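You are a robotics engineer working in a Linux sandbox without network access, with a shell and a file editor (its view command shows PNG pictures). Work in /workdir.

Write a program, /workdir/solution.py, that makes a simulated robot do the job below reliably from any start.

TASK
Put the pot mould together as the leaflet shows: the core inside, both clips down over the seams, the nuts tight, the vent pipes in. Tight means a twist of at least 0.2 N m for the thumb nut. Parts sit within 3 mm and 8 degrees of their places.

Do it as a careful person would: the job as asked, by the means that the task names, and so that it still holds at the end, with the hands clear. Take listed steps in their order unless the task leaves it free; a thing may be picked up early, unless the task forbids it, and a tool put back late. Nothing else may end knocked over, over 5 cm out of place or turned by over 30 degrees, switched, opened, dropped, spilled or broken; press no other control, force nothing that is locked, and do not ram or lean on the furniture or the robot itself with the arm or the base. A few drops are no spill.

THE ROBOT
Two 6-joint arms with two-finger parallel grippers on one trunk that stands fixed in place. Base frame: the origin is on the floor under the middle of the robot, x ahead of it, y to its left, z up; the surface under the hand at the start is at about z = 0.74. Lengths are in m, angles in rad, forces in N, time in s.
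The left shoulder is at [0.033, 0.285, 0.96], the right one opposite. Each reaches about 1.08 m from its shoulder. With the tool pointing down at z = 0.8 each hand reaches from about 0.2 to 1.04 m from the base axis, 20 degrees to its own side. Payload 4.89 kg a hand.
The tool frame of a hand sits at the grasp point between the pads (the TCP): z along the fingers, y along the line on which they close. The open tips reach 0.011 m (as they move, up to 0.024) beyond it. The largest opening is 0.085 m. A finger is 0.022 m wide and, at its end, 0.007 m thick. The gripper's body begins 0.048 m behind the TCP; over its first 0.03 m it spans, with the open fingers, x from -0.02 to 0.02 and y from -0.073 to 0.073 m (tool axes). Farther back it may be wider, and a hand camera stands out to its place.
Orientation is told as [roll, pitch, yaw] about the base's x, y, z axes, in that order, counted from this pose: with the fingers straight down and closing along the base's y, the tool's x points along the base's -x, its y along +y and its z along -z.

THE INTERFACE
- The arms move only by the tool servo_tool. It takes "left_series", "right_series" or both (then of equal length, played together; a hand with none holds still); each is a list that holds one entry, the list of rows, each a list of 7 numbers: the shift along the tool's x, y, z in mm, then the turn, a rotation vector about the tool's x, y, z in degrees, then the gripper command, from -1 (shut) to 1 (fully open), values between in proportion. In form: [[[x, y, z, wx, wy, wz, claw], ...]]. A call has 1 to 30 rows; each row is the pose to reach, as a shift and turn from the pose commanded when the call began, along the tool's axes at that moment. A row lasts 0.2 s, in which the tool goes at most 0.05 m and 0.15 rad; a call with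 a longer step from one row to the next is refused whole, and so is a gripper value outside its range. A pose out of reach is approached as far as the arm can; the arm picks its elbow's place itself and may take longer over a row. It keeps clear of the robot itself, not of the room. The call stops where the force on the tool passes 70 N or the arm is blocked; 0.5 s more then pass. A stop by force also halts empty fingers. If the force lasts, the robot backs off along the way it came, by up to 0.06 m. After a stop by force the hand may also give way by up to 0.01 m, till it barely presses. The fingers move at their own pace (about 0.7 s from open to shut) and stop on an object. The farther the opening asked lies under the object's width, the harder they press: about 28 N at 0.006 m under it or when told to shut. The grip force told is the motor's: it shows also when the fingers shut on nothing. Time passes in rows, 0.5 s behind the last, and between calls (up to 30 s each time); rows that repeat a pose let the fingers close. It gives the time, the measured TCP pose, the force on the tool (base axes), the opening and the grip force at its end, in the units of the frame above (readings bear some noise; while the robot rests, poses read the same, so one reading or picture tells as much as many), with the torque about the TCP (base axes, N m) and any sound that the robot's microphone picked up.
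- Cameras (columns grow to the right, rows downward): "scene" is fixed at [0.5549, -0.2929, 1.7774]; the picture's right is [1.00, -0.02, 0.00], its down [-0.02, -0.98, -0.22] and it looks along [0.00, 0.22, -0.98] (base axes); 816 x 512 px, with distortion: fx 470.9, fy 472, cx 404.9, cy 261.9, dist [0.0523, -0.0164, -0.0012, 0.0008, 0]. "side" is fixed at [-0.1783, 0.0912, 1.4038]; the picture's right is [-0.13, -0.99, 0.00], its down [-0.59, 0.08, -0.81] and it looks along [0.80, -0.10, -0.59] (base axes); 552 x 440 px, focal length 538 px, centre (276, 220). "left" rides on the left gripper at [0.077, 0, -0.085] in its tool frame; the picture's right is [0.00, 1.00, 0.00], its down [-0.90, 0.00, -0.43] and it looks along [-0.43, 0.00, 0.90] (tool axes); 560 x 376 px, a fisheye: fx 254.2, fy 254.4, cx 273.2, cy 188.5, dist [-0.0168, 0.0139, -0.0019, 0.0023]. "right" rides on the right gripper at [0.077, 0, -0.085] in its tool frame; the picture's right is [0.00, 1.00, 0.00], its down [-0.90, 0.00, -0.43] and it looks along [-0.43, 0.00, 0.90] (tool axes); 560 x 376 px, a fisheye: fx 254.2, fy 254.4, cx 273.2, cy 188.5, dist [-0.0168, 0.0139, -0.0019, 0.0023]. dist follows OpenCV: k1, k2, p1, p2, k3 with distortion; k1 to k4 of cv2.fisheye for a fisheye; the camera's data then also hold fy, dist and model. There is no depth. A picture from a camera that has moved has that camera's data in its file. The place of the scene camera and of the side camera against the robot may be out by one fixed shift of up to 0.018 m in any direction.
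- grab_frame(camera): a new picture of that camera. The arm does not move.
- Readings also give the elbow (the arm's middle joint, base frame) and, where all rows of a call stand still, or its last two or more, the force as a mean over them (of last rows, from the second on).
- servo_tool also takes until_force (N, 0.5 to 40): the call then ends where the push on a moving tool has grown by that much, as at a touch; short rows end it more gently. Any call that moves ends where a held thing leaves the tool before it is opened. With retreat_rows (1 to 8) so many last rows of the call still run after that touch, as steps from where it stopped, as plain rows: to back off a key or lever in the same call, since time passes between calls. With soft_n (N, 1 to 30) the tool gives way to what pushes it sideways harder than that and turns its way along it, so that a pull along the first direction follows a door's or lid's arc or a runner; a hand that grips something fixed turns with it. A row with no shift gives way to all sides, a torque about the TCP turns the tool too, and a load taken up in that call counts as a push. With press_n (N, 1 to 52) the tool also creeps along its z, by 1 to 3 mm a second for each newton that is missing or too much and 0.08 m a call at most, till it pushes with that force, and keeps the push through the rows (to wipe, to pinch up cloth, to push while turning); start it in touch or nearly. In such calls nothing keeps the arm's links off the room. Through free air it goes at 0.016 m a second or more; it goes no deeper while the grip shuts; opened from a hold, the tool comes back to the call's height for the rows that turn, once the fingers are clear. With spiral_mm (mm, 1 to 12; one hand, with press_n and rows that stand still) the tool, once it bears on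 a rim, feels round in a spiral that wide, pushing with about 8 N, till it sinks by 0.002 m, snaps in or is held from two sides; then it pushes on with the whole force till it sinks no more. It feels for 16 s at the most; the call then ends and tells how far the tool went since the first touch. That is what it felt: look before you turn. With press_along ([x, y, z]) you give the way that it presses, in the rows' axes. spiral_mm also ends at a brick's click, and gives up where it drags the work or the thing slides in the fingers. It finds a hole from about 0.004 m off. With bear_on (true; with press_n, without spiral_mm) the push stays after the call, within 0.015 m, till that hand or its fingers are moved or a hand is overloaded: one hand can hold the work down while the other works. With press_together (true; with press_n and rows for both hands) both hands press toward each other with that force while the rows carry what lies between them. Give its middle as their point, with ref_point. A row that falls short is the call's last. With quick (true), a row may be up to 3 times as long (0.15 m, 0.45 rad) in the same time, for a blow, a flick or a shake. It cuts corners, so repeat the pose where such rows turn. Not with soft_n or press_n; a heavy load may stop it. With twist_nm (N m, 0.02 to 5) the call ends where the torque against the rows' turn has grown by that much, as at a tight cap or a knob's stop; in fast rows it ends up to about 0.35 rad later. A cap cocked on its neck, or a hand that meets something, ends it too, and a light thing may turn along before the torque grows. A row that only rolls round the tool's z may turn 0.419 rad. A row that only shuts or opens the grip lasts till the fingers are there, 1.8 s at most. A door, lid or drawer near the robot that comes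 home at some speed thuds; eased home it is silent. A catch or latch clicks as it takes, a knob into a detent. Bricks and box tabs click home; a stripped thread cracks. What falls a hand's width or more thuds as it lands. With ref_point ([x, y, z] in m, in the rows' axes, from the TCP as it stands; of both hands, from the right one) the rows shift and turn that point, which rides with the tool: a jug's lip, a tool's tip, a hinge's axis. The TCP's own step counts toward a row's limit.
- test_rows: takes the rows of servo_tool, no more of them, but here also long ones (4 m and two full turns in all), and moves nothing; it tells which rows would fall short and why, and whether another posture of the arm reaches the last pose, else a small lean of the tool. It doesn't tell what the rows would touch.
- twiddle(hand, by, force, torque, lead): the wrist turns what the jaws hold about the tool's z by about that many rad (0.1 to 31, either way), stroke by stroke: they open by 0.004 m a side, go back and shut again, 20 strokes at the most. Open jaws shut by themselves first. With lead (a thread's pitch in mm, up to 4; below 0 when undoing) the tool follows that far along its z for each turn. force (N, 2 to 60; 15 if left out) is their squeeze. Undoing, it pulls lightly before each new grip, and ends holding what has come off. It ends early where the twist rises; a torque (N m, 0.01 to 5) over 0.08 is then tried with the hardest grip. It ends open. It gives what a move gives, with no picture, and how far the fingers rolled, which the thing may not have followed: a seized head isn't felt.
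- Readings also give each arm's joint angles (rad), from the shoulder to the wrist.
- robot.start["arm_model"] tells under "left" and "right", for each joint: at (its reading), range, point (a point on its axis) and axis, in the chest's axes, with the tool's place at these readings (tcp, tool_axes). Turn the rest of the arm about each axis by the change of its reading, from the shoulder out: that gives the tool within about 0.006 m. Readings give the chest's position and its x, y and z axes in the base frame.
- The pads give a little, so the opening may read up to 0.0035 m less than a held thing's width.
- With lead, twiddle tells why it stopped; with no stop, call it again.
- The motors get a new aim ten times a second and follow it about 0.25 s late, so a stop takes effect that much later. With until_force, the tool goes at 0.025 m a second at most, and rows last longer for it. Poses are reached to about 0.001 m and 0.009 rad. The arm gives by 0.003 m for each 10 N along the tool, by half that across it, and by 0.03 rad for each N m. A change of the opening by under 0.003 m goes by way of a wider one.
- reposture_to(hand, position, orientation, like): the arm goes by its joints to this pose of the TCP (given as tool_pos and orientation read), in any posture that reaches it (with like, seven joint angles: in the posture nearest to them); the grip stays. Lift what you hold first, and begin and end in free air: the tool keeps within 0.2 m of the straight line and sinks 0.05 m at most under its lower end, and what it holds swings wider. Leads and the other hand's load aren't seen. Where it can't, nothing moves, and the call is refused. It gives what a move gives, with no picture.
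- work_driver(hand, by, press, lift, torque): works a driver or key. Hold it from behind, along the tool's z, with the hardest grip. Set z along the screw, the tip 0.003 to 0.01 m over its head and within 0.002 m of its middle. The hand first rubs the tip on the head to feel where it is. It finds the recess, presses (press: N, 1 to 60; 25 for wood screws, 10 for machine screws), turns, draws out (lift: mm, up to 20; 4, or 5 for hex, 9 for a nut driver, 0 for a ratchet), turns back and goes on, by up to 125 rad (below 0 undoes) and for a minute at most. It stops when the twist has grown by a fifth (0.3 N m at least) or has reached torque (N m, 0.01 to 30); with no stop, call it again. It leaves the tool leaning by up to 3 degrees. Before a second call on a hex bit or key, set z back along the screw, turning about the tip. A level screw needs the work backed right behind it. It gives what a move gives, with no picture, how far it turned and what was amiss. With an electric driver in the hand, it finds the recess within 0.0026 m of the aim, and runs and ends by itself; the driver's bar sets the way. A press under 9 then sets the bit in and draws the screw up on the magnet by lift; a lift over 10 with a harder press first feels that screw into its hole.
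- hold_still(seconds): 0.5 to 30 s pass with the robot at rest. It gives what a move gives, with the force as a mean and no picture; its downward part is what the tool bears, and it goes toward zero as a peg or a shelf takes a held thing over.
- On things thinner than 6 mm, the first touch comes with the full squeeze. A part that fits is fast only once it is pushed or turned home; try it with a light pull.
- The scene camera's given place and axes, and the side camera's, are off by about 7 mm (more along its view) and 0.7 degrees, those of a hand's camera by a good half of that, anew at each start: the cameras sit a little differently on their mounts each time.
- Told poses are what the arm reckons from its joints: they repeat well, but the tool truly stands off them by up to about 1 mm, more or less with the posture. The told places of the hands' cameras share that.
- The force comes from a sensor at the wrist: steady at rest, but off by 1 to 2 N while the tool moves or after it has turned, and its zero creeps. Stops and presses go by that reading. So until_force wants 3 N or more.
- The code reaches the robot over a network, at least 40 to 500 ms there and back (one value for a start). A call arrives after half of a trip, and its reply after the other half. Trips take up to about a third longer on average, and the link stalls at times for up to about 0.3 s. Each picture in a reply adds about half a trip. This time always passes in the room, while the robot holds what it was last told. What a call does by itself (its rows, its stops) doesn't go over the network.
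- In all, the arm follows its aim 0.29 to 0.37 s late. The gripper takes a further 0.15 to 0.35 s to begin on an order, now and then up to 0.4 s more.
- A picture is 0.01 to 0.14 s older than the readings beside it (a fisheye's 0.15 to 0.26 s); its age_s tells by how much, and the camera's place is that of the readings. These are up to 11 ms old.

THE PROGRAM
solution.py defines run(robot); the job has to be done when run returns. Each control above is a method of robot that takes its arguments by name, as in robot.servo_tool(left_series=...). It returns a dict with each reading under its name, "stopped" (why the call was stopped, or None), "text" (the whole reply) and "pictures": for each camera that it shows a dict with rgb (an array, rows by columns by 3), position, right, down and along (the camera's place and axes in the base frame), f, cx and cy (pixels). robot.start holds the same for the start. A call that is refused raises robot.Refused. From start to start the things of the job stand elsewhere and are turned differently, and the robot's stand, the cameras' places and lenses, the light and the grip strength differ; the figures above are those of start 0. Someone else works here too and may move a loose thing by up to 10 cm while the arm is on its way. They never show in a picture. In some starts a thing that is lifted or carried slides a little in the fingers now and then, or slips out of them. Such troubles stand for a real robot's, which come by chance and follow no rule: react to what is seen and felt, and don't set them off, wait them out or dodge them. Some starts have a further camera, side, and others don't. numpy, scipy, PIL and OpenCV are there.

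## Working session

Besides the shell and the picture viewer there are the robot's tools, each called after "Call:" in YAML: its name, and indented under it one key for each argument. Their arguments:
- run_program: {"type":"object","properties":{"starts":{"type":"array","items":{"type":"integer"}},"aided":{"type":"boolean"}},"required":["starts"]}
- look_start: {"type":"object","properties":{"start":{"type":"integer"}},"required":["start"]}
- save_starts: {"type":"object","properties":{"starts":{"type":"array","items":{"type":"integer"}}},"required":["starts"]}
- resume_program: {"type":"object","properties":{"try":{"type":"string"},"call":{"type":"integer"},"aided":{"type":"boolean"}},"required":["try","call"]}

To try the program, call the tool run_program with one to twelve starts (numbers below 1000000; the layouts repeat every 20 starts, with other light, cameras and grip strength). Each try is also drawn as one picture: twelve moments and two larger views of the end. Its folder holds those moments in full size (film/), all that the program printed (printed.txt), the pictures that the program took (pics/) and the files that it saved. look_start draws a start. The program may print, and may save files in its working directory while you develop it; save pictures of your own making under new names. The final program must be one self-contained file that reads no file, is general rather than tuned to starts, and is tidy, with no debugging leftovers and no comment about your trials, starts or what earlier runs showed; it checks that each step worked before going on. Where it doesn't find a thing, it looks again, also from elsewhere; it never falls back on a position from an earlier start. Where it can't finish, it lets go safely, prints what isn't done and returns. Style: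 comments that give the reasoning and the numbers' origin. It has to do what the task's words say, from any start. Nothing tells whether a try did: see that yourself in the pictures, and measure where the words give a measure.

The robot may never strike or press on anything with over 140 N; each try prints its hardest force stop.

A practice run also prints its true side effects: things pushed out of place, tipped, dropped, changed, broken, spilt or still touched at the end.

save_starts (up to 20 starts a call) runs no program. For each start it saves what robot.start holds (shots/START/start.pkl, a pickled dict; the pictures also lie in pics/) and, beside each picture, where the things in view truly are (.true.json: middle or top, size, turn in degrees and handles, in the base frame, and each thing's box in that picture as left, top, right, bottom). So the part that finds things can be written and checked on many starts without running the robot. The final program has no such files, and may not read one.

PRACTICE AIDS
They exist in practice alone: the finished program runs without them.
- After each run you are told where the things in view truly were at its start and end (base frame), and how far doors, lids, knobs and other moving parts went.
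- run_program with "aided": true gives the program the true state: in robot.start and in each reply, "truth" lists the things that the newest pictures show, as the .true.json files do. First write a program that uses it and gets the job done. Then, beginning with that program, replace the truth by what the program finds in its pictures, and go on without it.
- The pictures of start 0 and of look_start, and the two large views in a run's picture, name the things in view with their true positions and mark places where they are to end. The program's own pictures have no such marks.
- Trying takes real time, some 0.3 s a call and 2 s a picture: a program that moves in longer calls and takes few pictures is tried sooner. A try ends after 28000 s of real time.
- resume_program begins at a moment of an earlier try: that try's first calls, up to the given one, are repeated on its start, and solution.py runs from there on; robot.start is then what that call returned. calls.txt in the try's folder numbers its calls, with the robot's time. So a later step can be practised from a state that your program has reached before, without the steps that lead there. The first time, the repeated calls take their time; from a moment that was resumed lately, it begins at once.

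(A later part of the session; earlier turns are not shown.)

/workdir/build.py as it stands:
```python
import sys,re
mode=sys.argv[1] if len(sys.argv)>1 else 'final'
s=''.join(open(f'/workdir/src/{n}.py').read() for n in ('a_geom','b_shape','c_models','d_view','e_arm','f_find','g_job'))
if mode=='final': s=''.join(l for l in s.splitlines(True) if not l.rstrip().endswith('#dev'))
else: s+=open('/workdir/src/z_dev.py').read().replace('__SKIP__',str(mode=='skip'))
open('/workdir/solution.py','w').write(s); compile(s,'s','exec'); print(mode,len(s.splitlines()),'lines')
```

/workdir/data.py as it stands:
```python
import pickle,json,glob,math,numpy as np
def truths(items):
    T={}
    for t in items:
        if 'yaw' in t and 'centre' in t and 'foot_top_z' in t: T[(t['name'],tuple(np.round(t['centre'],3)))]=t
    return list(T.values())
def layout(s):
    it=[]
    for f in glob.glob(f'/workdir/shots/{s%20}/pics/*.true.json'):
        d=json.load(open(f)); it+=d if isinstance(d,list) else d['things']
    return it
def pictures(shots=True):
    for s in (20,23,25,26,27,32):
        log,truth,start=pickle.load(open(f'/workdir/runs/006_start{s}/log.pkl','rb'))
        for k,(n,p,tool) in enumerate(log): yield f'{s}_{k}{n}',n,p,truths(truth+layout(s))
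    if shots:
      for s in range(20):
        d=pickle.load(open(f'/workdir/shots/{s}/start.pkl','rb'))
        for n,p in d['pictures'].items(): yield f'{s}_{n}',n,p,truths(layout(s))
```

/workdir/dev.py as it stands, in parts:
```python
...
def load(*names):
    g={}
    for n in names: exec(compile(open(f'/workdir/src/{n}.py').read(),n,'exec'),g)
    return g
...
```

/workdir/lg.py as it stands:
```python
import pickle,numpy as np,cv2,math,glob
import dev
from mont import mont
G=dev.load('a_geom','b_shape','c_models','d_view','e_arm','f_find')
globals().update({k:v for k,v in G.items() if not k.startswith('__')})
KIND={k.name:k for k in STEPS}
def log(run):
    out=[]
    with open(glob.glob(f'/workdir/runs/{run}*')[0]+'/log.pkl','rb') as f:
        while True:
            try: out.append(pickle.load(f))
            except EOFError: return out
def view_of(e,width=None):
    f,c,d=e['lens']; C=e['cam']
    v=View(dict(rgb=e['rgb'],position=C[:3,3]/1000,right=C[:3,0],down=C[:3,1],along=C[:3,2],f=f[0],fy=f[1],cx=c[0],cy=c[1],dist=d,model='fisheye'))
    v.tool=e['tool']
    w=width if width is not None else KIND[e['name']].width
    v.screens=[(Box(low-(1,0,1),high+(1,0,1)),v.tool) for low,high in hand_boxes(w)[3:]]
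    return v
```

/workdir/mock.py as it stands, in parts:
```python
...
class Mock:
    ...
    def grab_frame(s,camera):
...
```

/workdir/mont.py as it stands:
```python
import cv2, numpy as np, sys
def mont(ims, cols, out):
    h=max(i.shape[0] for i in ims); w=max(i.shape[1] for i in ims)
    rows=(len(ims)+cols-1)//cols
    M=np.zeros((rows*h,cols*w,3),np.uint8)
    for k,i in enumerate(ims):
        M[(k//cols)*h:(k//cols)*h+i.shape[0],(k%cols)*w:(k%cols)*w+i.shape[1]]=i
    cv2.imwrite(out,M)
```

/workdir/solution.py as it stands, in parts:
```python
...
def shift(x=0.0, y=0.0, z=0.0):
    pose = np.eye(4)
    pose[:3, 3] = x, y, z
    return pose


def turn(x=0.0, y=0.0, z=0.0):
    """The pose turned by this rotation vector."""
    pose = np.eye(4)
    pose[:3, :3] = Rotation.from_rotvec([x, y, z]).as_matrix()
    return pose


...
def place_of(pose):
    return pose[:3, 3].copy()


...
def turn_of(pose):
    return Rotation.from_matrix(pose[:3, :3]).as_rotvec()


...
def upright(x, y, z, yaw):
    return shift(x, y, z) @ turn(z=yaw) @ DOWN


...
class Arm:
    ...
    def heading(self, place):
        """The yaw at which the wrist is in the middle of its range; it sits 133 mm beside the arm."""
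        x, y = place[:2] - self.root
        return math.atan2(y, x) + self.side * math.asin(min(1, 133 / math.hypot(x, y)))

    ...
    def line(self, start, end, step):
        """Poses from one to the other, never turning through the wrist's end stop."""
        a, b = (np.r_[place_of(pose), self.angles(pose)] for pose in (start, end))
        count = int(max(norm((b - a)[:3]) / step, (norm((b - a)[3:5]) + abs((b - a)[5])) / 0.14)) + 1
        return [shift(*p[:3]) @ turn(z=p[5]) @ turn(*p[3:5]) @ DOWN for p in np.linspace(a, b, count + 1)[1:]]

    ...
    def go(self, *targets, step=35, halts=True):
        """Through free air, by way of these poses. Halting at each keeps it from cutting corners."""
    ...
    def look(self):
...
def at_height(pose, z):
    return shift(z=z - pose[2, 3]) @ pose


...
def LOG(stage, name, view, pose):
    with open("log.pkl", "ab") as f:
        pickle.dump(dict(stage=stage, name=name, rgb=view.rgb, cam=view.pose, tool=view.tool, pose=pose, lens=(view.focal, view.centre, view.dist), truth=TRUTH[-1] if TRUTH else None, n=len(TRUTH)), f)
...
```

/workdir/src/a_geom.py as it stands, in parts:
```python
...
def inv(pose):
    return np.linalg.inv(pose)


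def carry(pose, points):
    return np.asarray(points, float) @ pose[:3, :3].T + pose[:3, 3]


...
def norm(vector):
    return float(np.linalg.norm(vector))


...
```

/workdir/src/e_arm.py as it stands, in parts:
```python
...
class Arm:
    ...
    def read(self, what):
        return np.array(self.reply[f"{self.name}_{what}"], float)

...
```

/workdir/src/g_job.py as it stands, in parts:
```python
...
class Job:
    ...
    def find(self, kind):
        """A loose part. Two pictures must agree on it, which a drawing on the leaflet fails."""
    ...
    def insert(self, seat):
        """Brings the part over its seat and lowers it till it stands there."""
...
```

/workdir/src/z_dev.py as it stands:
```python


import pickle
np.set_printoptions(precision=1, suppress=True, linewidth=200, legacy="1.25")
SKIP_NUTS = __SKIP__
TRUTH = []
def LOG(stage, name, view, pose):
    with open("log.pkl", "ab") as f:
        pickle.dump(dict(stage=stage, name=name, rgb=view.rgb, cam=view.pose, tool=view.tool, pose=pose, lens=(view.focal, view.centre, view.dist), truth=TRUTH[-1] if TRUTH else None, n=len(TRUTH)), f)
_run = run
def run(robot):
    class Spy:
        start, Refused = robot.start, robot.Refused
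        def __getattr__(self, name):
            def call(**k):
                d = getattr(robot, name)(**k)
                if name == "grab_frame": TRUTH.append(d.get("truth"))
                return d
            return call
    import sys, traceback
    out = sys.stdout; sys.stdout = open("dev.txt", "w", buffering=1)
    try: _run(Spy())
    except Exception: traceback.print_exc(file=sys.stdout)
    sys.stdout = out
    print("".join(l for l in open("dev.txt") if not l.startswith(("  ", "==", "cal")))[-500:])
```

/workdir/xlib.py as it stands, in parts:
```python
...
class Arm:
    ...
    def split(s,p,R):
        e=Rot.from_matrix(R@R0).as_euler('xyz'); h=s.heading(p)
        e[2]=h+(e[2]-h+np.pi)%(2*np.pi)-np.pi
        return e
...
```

View /workdir/v/a.png

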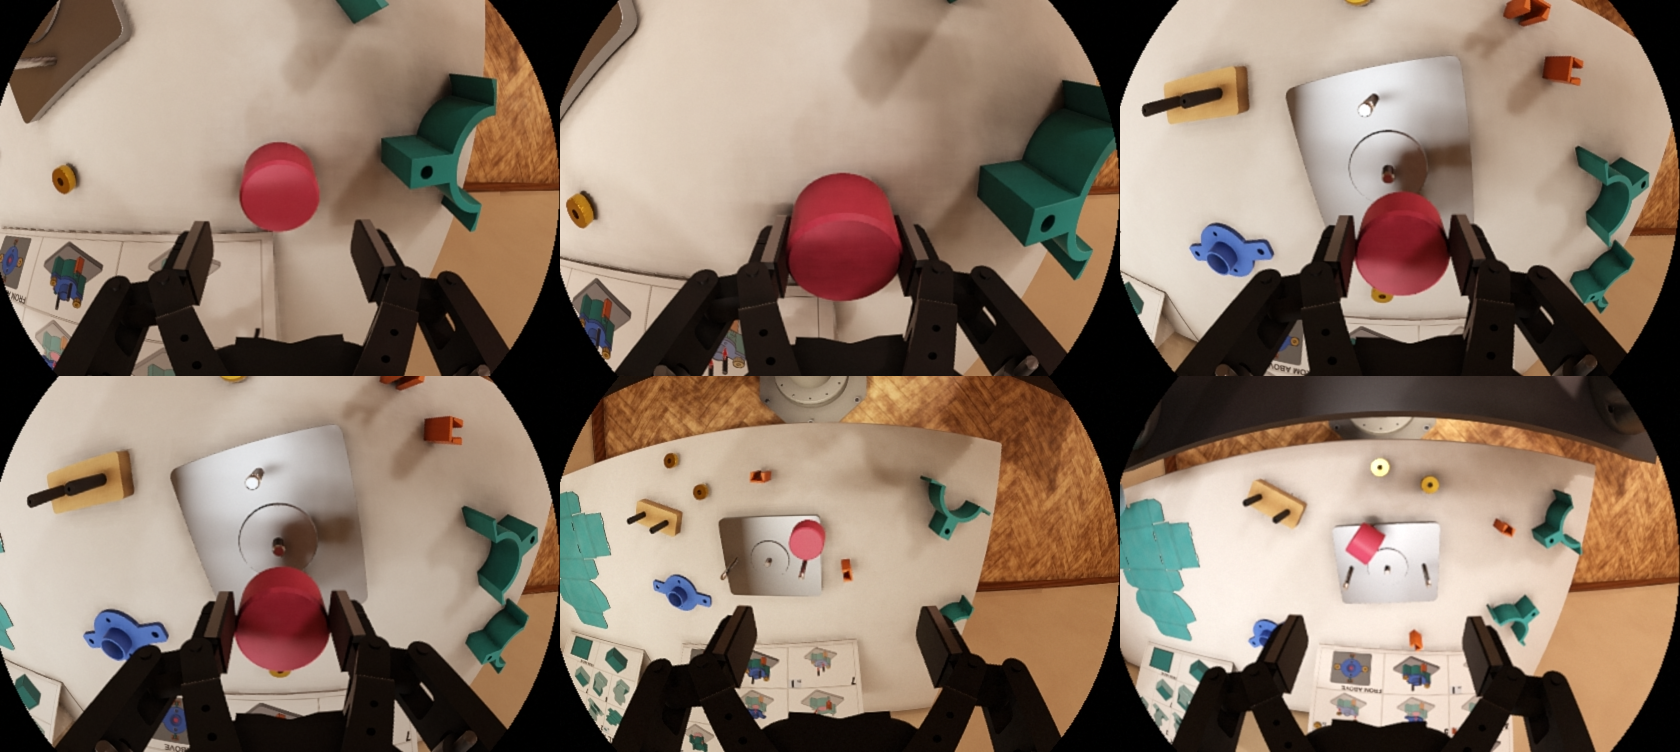

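```bash
cd /workdir && cat > tl.py <<'EOF'
import sys; sys.path.insert(0,'/workdir')
from lg import *
np.set_printoptions(precision=1,suppress=True,linewidth=200)
NAME={'core':'mould core','half':'mould half','clip':'seam clip','plate':'pouring plate','nut':'thumb nut','pipe':'vent pipe'}
for run in sorted(glob.glob('/workdir/runs/'+sys.argv[1]+'*')):
  run=run.split('/')[-1]
  try: L=log(run)
  except Exception as ex: print(run,ex); continue
  for e in L:
    if e['stage']=='after' or not e['truth']: continue
    c=[t for t in e['truth'] if t['name']==NAME[e['name']]]
    if not c: continue
    P=[carry(inv(e['tool']),np.array(t['centre'])*1000) for t in c]
    k=int(np.argmin([norm(p) for p in P]))
    if e['stage']=='shut': p0=P[k]; continue
    d=P[k]-p0
    if abs(d[2])>1.5 or abs(c[k].get('tilt',0))>1: print(run[-8:],e['name'],d,c[k]['tilt'],c[k]['foot_top_z'])
EOF
python3 tl.py 009; python3 - <<'EOF'
import data
for l in range(20):
    t=data.truths(l); b=[x for x in t if x['name']=='mould base'][0]['centre']
    print(l,b[:2],end=' ')
EOF
for s in 41 51; do sed -n '34,42p' runs/009_start$s/calls.txt | tr '\n' ';'; echo; done
```

```text
_start44 clip [-0.5 -0.6  3. ] 0 [0.816, 0.856]
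_start46 core [-16.8   0.1  19. ] 14 [0.811, 0.862]
_start46 core [-16.5   0.9  19.9] 13 [0.812, 0.862]
_start46 core [-16.1   0.7  19.1] 12 [0.813, 0.862]
_start46 core [-16.5   0.6  20. ] 11 [0.813, 0.862]
_start49 half [1.9 0.6 1.7] 2 [0.835, 0.888]
_start49 pipe [-2.1  1.9  1.2] 2 [0.822, 0.875]
34 87.8 s grab_frame;35 92.3 s servo_tool;36 94.0 s servo_tool;37 95.8 s servo_tool;38 98.3 s servo_tool;39 98.5 s grab_frame;40 100.3 s servo_tool;41 100.5 s grab_frame;42 109.5 s servo_tool;
34 84.1 s grab_frame;35 89.1 s servo_tool;36 90.7 s servo_tool;37 92.4 s servo_tool;38 94.8 s servo_tool;39 94.9 s grab_frame;40 96.5 s servo_tool;41 96.6 s grab_frame;42 105.6 s servo_tool;Traceback (most recent call last):
  File "<stdin>", line 3, in <module>
  File "/workdir/data.py", line 4, in truths
    for t in items:
             ^^^^^
TypeError: 'int' object is not iterable
```

```bash
cd /workdir && cat > /tmp/a.py <<'EOF'
import sys; sys.path.insert(0,'/workdir')
from lg import *
L=[e for e in log('009_start43') if e['name']=='pipe']
ims=[]
for e in L[:8]:
    im=e['rgb'][:,:,::-1][110:330,170:390]; ims.append(cv2.resize(im,None,fx=1.8,fy=1.8,interpolation=cv2.INTER_CUBIC))
mont(ims,4,'/workdir/v/a.png')
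EOF
python3 /tmp/a.py
```

```text
(no output)
```

View /workdir/v/a.png

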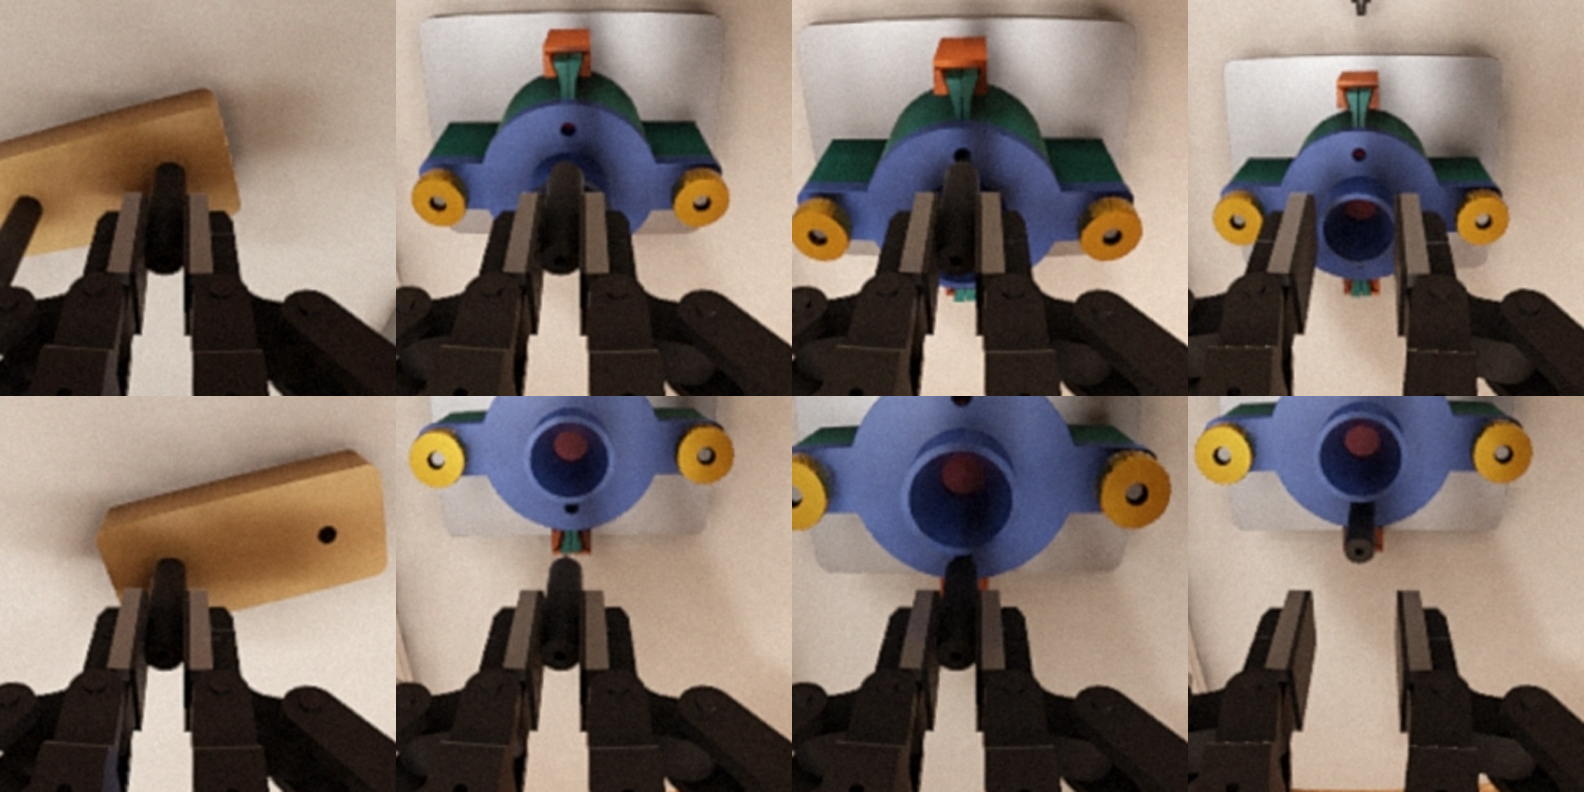

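```bash
cd /workdir && cp -r src src_v1 && python3 build.py full >/dev/null && cat >> solution.py <<'EOF'

def run(robot):
    print(sorted(robot.start.keys()), list(robot.start.get("pictures", {})))
    st = dict(robot.start)
    st["pictures"] = {n: robot.grab_frame(camera=n)["pictures"][n] for n in ("left", "right")}
    if "arm_model" not in st: st["arm_model"] = {"left": {"point": [[0.033, 0.285, 0]]}, "right": {"point": [[0.033, -0.285, 0]]}}
    class R:
        start, Refused = st, robot.Refused
        def __getattr__(s, n): return getattr(robot, n)
    arm = Arm(R(), "left"); arm.mount = shift(3.8, -5.6, -13.1) @ turn(0.0012, 0.0077, -0.012)
    arm.go(at_height(arm.aim, 960))
    def test(pose, tag):
        poses = arm.line(arm.aim, pose, 50)[::-1][::2][::-1]
        steps = [inv(arm.aim) @ p for p in poses]
        rows = [[*map(float, place_of(s)), *map(float, np.degrees(turn_of(s))), 1.0] for s in steps]
        r = robot.test_rows(left_series=[rows])
        return r
    r = test(upright(400, 100, 770, 0) @ turn(y=0.8), "a"); print({k: v for k, v in r.items() if k != "pictures"})
    r = test(upright(1200, 100, 770, 0) @ turn(y=0.8), "a"); print({k: v for k, v in r.items() if k != "pictures"})
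    out = []
    for x in (280, 400, 550, 700, 850):
        for y in (300, 100, -100):
            for a in range(8):
                az = a * math.pi / 4
                p = shift(x, y, 770) @ turn(-math.sin(az) * 0.9, math.cos(az) * 0.9, 0) @ upright(0, 0, 0, 0)
                out.append((x, y, a, test(p, "")["text"]))
    pickle.dump(out, open("tests.pkl", "wb"))
    arm.claw = 1.0
    place = np.array([349, 4, 780.])
    for yaw in (0.7, 2.2, -0.7, -2.2):
        arm.go(upright(*place[:2], place[2] + 120, arm.heading(place) + yaw) @ shift(40))
        v = arm.look(); LOG("study", "core", v, np.eye(4))
EOF
```

```text
(no output)
```

Call:
resume_program:
  try: "009_start51"
  call: 37
  aided: true

```text
start 51: the program ran to its end; ended at 126 s after 133 calls; force stops 0; side effects: none; picture: runs/010_start51/film.png
truly, at the start (base frame, m): mould base middle [0.401, 0.037, 0.781], turned -88.0 degrees; mould core middle [0.435, 0.172, 0.759], turned 6.0 degrees; mould half middle [0.326, 0.327, 0.765], turned -61.0 degrees; seam clip middle [0.558, 0.09, 0.76], turned 45.0 degrees; mould half middle [0.503, 0.295, 0.765], turned 139.0 degrees; seam clip middle [0.328, 0.226, 0.76], turned -109.0 degrees; pouring plate middle [0.574, -0.229, 0.755], turned -61.0 degrees; vent pipe middle [0.302, -0.121, 0.778], turned 59.0 degrees; vent pipe middle [0.273, -0.169, 0.778], turned 59.0 degrees; thumb nut middle [0.267, 0.101, 0.747], turned -140.0 degrees; thumb nut middle [0.24, 0.028, 0.747], turned 154.0 degrees; leaflet middle [0.7, 0.088, 0.873], turned -94.0 degrees; pipe rack middle [0.287, -0.145, 0.75], turned -121.0 degrees
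truly, at the end (base frame, m): mould base middle [0.401, 0.037, 0.781], turned -88.0 degrees; mould core middle [0.349, 0.004, 0.78], turned 151.0 degrees; mould half middle [0.326, 0.327, 0.765], turned -61.0 degrees; seam clip middle [0.558, 0.09, 0.76], turned 45.0 degrees; mould half middle [0.503, 0.295, 0.765], turned 139.0 degrees; seam clip middle [0.328, 0.226, 0.76], turned -109.0 degrees; pouring plate middle [0.574, -0.229, 0.755], turned -61.0 degrees; vent pipe middle [0.302, -0.121, 0.778], turned 59.0 degrees; vent pipe middle [0.273, -0.169, 0.778], turned 59.0 degrees; thumb nut middle [0.267, 0.101, 0.747], turned -140.0 degrees; thumb nut middle [0.24, 0.028, 0.747], turned 154.0 degrees; pipe rack middle [0.287, -0.145, 0.75], turned -121.0 degrees; teal mailer front wall middle [0.269, -0.6, 0.741], turned to 0.0 degrees (shut 90.0, open 0.0); teal mailer middle [0.357, -0.6, 0.741], turned -90.0 degrees; teal mailer right front ear middle [0.27, -0.72, 0.741], turned to -0.0 degrees (shut 90.0, open 0.0); teal mailer left front ear middle [0.27, -0.48, 0.741], turned to -0.0 degrees (shut 90.0, open 0.0)
truly, parts that move: teal mailer front wall turns from 90 (shut) to 0 (open) degrees: 0 at the start, 0 to 0 on the way, 0 at the end; teal mailer left front ear turns from 90 (shut) to 0 (open) degrees: -0 at the start, -0 to -0 on the way, -0 at the end; teal mailer right front ear turns from 90 (shut) to 0 (open) degrees: -0 at the start, -0 to -0 on the way, -0 at the end; teal mailer left outer wall turns from 90 (shut) to 0 (open) degrees: 0 at the start, 0 to 0 on the way, 0 at the end; teal mailer right outer wall turns from 90 (shut) to 0 (open) degrees: -0 at the start, -0 to -0 on the way, -0 at the end
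es the last pose from here)', 'truth': [{'name': 'mould base', 'centre': [0.401, 0.037, 0.781], 'size': [0.17, 0.144, 0.083], 'yaw': -88.0, 'tilt': 0, 'foot_top_z': [0.74, 0.823]}, {'name': 'mould core', 'centre': [0.349, 0.004, 0.78], 'size': [0.054, 0.054, 0.038], 'yaw': 151.0, 'tilt': 92, 'foot_top_z': [0.745, 0.816]}, {'name': 'mould half', 'centre': [0.326, 0.327, 0.765], 'size': [0.072, 0.118, 0.05], 'yaw': -61.0, 'tilt': 0, 'foot_top_z': [0.74, 0.79]}, {'name': 'seam clip', 'centre': [0.558, 0.09, 0.76], 'size': [0.022, 0.015, 0.04], 'yaw': 45.0, 'tilt': 0, 'foot_top_z': [0.74, 0.78]}, {'name': 'mould half', 'centre': [0.503, 0.295, 0.765], 'size': [0.072, 0.118, 0.05], 'yaw': 139.0, 'tilt': 0, 'foot_top_z': [0.74, 0.79]}, {'name': 'seam clip', 'centre': [0.328, 0.226, 0.76], 'size': [0.022, 0.015, 0.04], 'yaw': -109.0, 'tilt': 0, 'foot_top_z': [0.74, 0.78]}, {'name': 'pouring plate', 'centre': [0.574, -0.229, 0.755], 'size': [0.146, 0.082, 0.03], 'yaw': -61.0, 'tilt': 0, 'foot_top_z': [0.74, 0.77]}, {'name': 'vent pipe', 'centre': [0.302, -0.121, 0.778], 'size': [0.012, 0.012, 0.053], 'yaw': 59.0, 'tilt': 0, 'foot_top_z': [0.752, 0.805]}, {'name': 'vent pipe', 'centre': [0.273, -0.169, 0.778], 'size': [0.012, 0.012, 0.053], 'yaw': 59.0, 'tilt': 0, 'foot_top_z': [0.752, 0.805]}, {'name': 'thumb nut', 'centre': [0.267, 0.101, 0.747], 'size': [0.027, 0.027, 0.015], 'yaw': -140.0, 'tilt': 0, 'foot_top_z': [0.74, 0.755]}, {'name': 'thumb nut', 'centre': [0.24, 0.028, 0.747], 'size': [0.027, 0.027, 0.015], 'yaw': 154.0, 'tilt': 0, 'foot_top_z': [0.74, 0.755]}, {'name': 'teal mailer front wall', 'centre': [0.269, -0.6, 0.741], 'moves': 'turns', 'axis': [0.0, 1.0, 0.0], 'pivot': [0.301, -0.6, 0.741], 'now': 0.0, 'shut_open': [90.0, 0.0]}, {'name': 'pipe rack', 'centre':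 [0.287, -0.145, 0.75], 'size': [0.1, 0.044, 0.02], 'yaw': -121.0, 'tilt': 0, 'foot_top_z': [0.74, 0.76]}, {'name': 'teal mailer', 'centre': [0.357, -0.6, 0.741], 'size': [0.196, 0.113, 0.003], 'yaw': -90.0, 'tilt': 0, 'foot_top_z': [0.74, 0.743]}, {'name': 'teal mailer right front ear', 'centre': [0.27, -0.72, 0.741], 'handles': [[0.274, -0.739, 0.741]], 'moves': 'turns', 'axis': [-1.0, 0.0, 0.0], 'pivot': [0.268, -0.695, 0.741], 'now': -0.0, 'shut_open': [90.0, 0.0]}, {'name': 'teal mailer left front ear', 'centre': [0.27, -0.48, 0.741], 'handles': [[0.274, -0.461, 0.741]], 'moves': 'turns', 'axis': [1.0, 0.0, 0.0], 'pivot': [0.268, -0.505, 0.741], 'now': -0.0, 'shut_open': [90.0, 0.0]}]}
```

```bash
cd /workdir && python3 - <<'EOF'
import re,pickle,collections
t=open('runs/010_start51/printed.txt').read()
for l in t.splitlines(): print(l[:l.find("'truth'")][:900] if "'truth'" in l else l[:900])
out=pickle.load(open('runs/010_start51/tests.pkl','rb'))
c=collections.Counter(re.sub(r'[\d.]+','N',o[3])[:260] for o in out)
for k,v in c.most_common(): print(v,k)
row={}
for x,y,a,tx in out: row.setdefault((x,y),[]).append('.' if 'short' not in tx else 'X')
for k,v in row.items(): print(k,''.join(v))
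EOF
python3 - <<'EOF'
import sys; sys.path.insert(0,'/workdir')
from lg import *
mont([e['rgb'][:,:,::-1] for e in log('010_start51')],2,'/workdir/v/a.png')
EOF
```

```text
['arm_model', 'chest axes', 'chest position', "left joints allow a turn about the tool's z of", 'left_elbow', 'left_force', 'left_ft_torque', 'left_grasp_force', 'left_gripper_width', 'left_joint angles', 'left_orientation', 'left_tool_pos', 'pictures', 'right_elbow', 'right_force', 'right_ft_torque', 'right_grasp_force', 'right_gripper_width', 'right_joint angles', 'right_orientation', 'right_tool_pos', 'stopped', 'text', 'time', 
{'stopped': None, 'text': 'every row is in reach', 'every row is in reach': '', 
{'stopped': None, 'text': 'left hand would fall short: row 5, 6, 7, 8, 9 (row 5: joint 3 at its end (1 is at the shoulder); short by 0.034 m and 0.035 rad; no clear posture reaches the last pose from here)', 'left hand would fall short': 'row 5, 6, 7, 8, 9 (row 5: joint 3 at its end (1 is at the shoulder); short by 0.034 m and 0.035 rad; no clear posture reaches the last pose from here)', 
88 every row is in reach
6 left hand would fall short: row N, N (row N: joint N at its end (N is at the shoulder); short by N m and N rad; no clear posture reaches the last pose from here)
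3 left hand would fall short: row N (row N: the arm would meet the robot's body; short by N m and N rad; no clear posture reaches the last pose from here; it does with the tool turned by [-N, N, N] rad about the base axes)
2 left hand would fall short: row N (row N: the arm would meet the robot's body; short by N m and N rad; no clear posture reaches the last pose from here; it does with the tool turned by [-N, N, -N] rad about the base axes)
2 left hand would fall short: row N, N (row N: the arm would meet the robot's body; short by N m and N rad; no clear posture reaches the last pose from here; it does with the tool turned by [-N, N, -N] rad about the base axes)
2 left hand would fall short: row N (row N: the arm would meet the robot's body; short by N m and N rad; no clear posture reaches the last pose from here; it does with the tool turned by [N, N, N] rad about the base axes)
2 left hand would fall short: row N (row N: the arm would meet the other arm; short by N m and N rad; no clear posture reaches the last pose from here; it does with the tool turned by [-N, N, N] rad about the base axes)
2 left hand would fall short: row N (row N: joint N at its end (N is at the shoulder); short by N m and N rad; no clear posture reaches the last pose from here; it does with the tool turned by [-N, -N, -N] rad about the base axes)
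2 left hand would fall short: row N (row N: joint N at its end (N is at the shoulder); short by N m and N rad; no clear posture reaches the last pose from here)
2 left hand would fall short: row N (row N: joint N at its end (N is at the shoulder); short by N m and N rad; no clear posture reaches the last pose from here; it does with the tool turned by [N, -N, -N] rad about the base axes)
2 left hand would fall short: row N (row N: joint N at its end (N is at the shoulder); short by N m and N rad; no clear posture reaches the last pose from here; it does with the tool turned by [N, -N, N] rad about the base axes)
1 left hand would fall short: row N, N, N (row N: the arm would meet the robot's body; short by N m and N rad; no clear posture reaches the last pose from here; it does with the tool turned by [N, N, -N] rad about the base axes)
1 left hand would fall short: row N, N, N (row N: the arm would meet the robot's body; short by N m and N rad; no clear posture reaches the last pose from here)
1 left hand would fall short: row N (row N: the arm would meet the robot's body; short by N m and N rad; no clear posture reaches the last pose from here; it does with the tool turned by [N, N, -N] rad about the base axes)
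1 left hand would fall short: row N, N (row N: the arm would meet the robot's body; short by N m and N rad; another posture of the arm reaches the last pose)
1 left hand would fall short: row N (row N: joint N at its end (N is at the shoulder); short by N m and N rad; no clear posture reaches the last pose from here; it does with the tool turned by [-N, -N, N] rad about the base axes)
1 left hand would fall short: row N (row N: joint N at its end (N is at the shoulder); short by N m and N rad; another posture of the arm reaches the last pose)
1 left hand would fall short: row N, N, N (row N: joint N at its end (N is at the shoulder); short by N m and N rad; no clear posture reaches the last pose from here)
(280, 300) ..XXXX..
(280, 100) ..XXXX..
(280, -100) ...XXXX.
(400, 300) ...XX...
(400, 100) ....X...
(400, -100) ........
(550, 300) ........
(550, 100) ........
(550, -100) .......X
(700, 300) ........
(700, 100) .......X
(700, -100) X.....XX
(850, 300) XX.....X
(850, 100) XX....XX
(850, -100) XX...XXX
```

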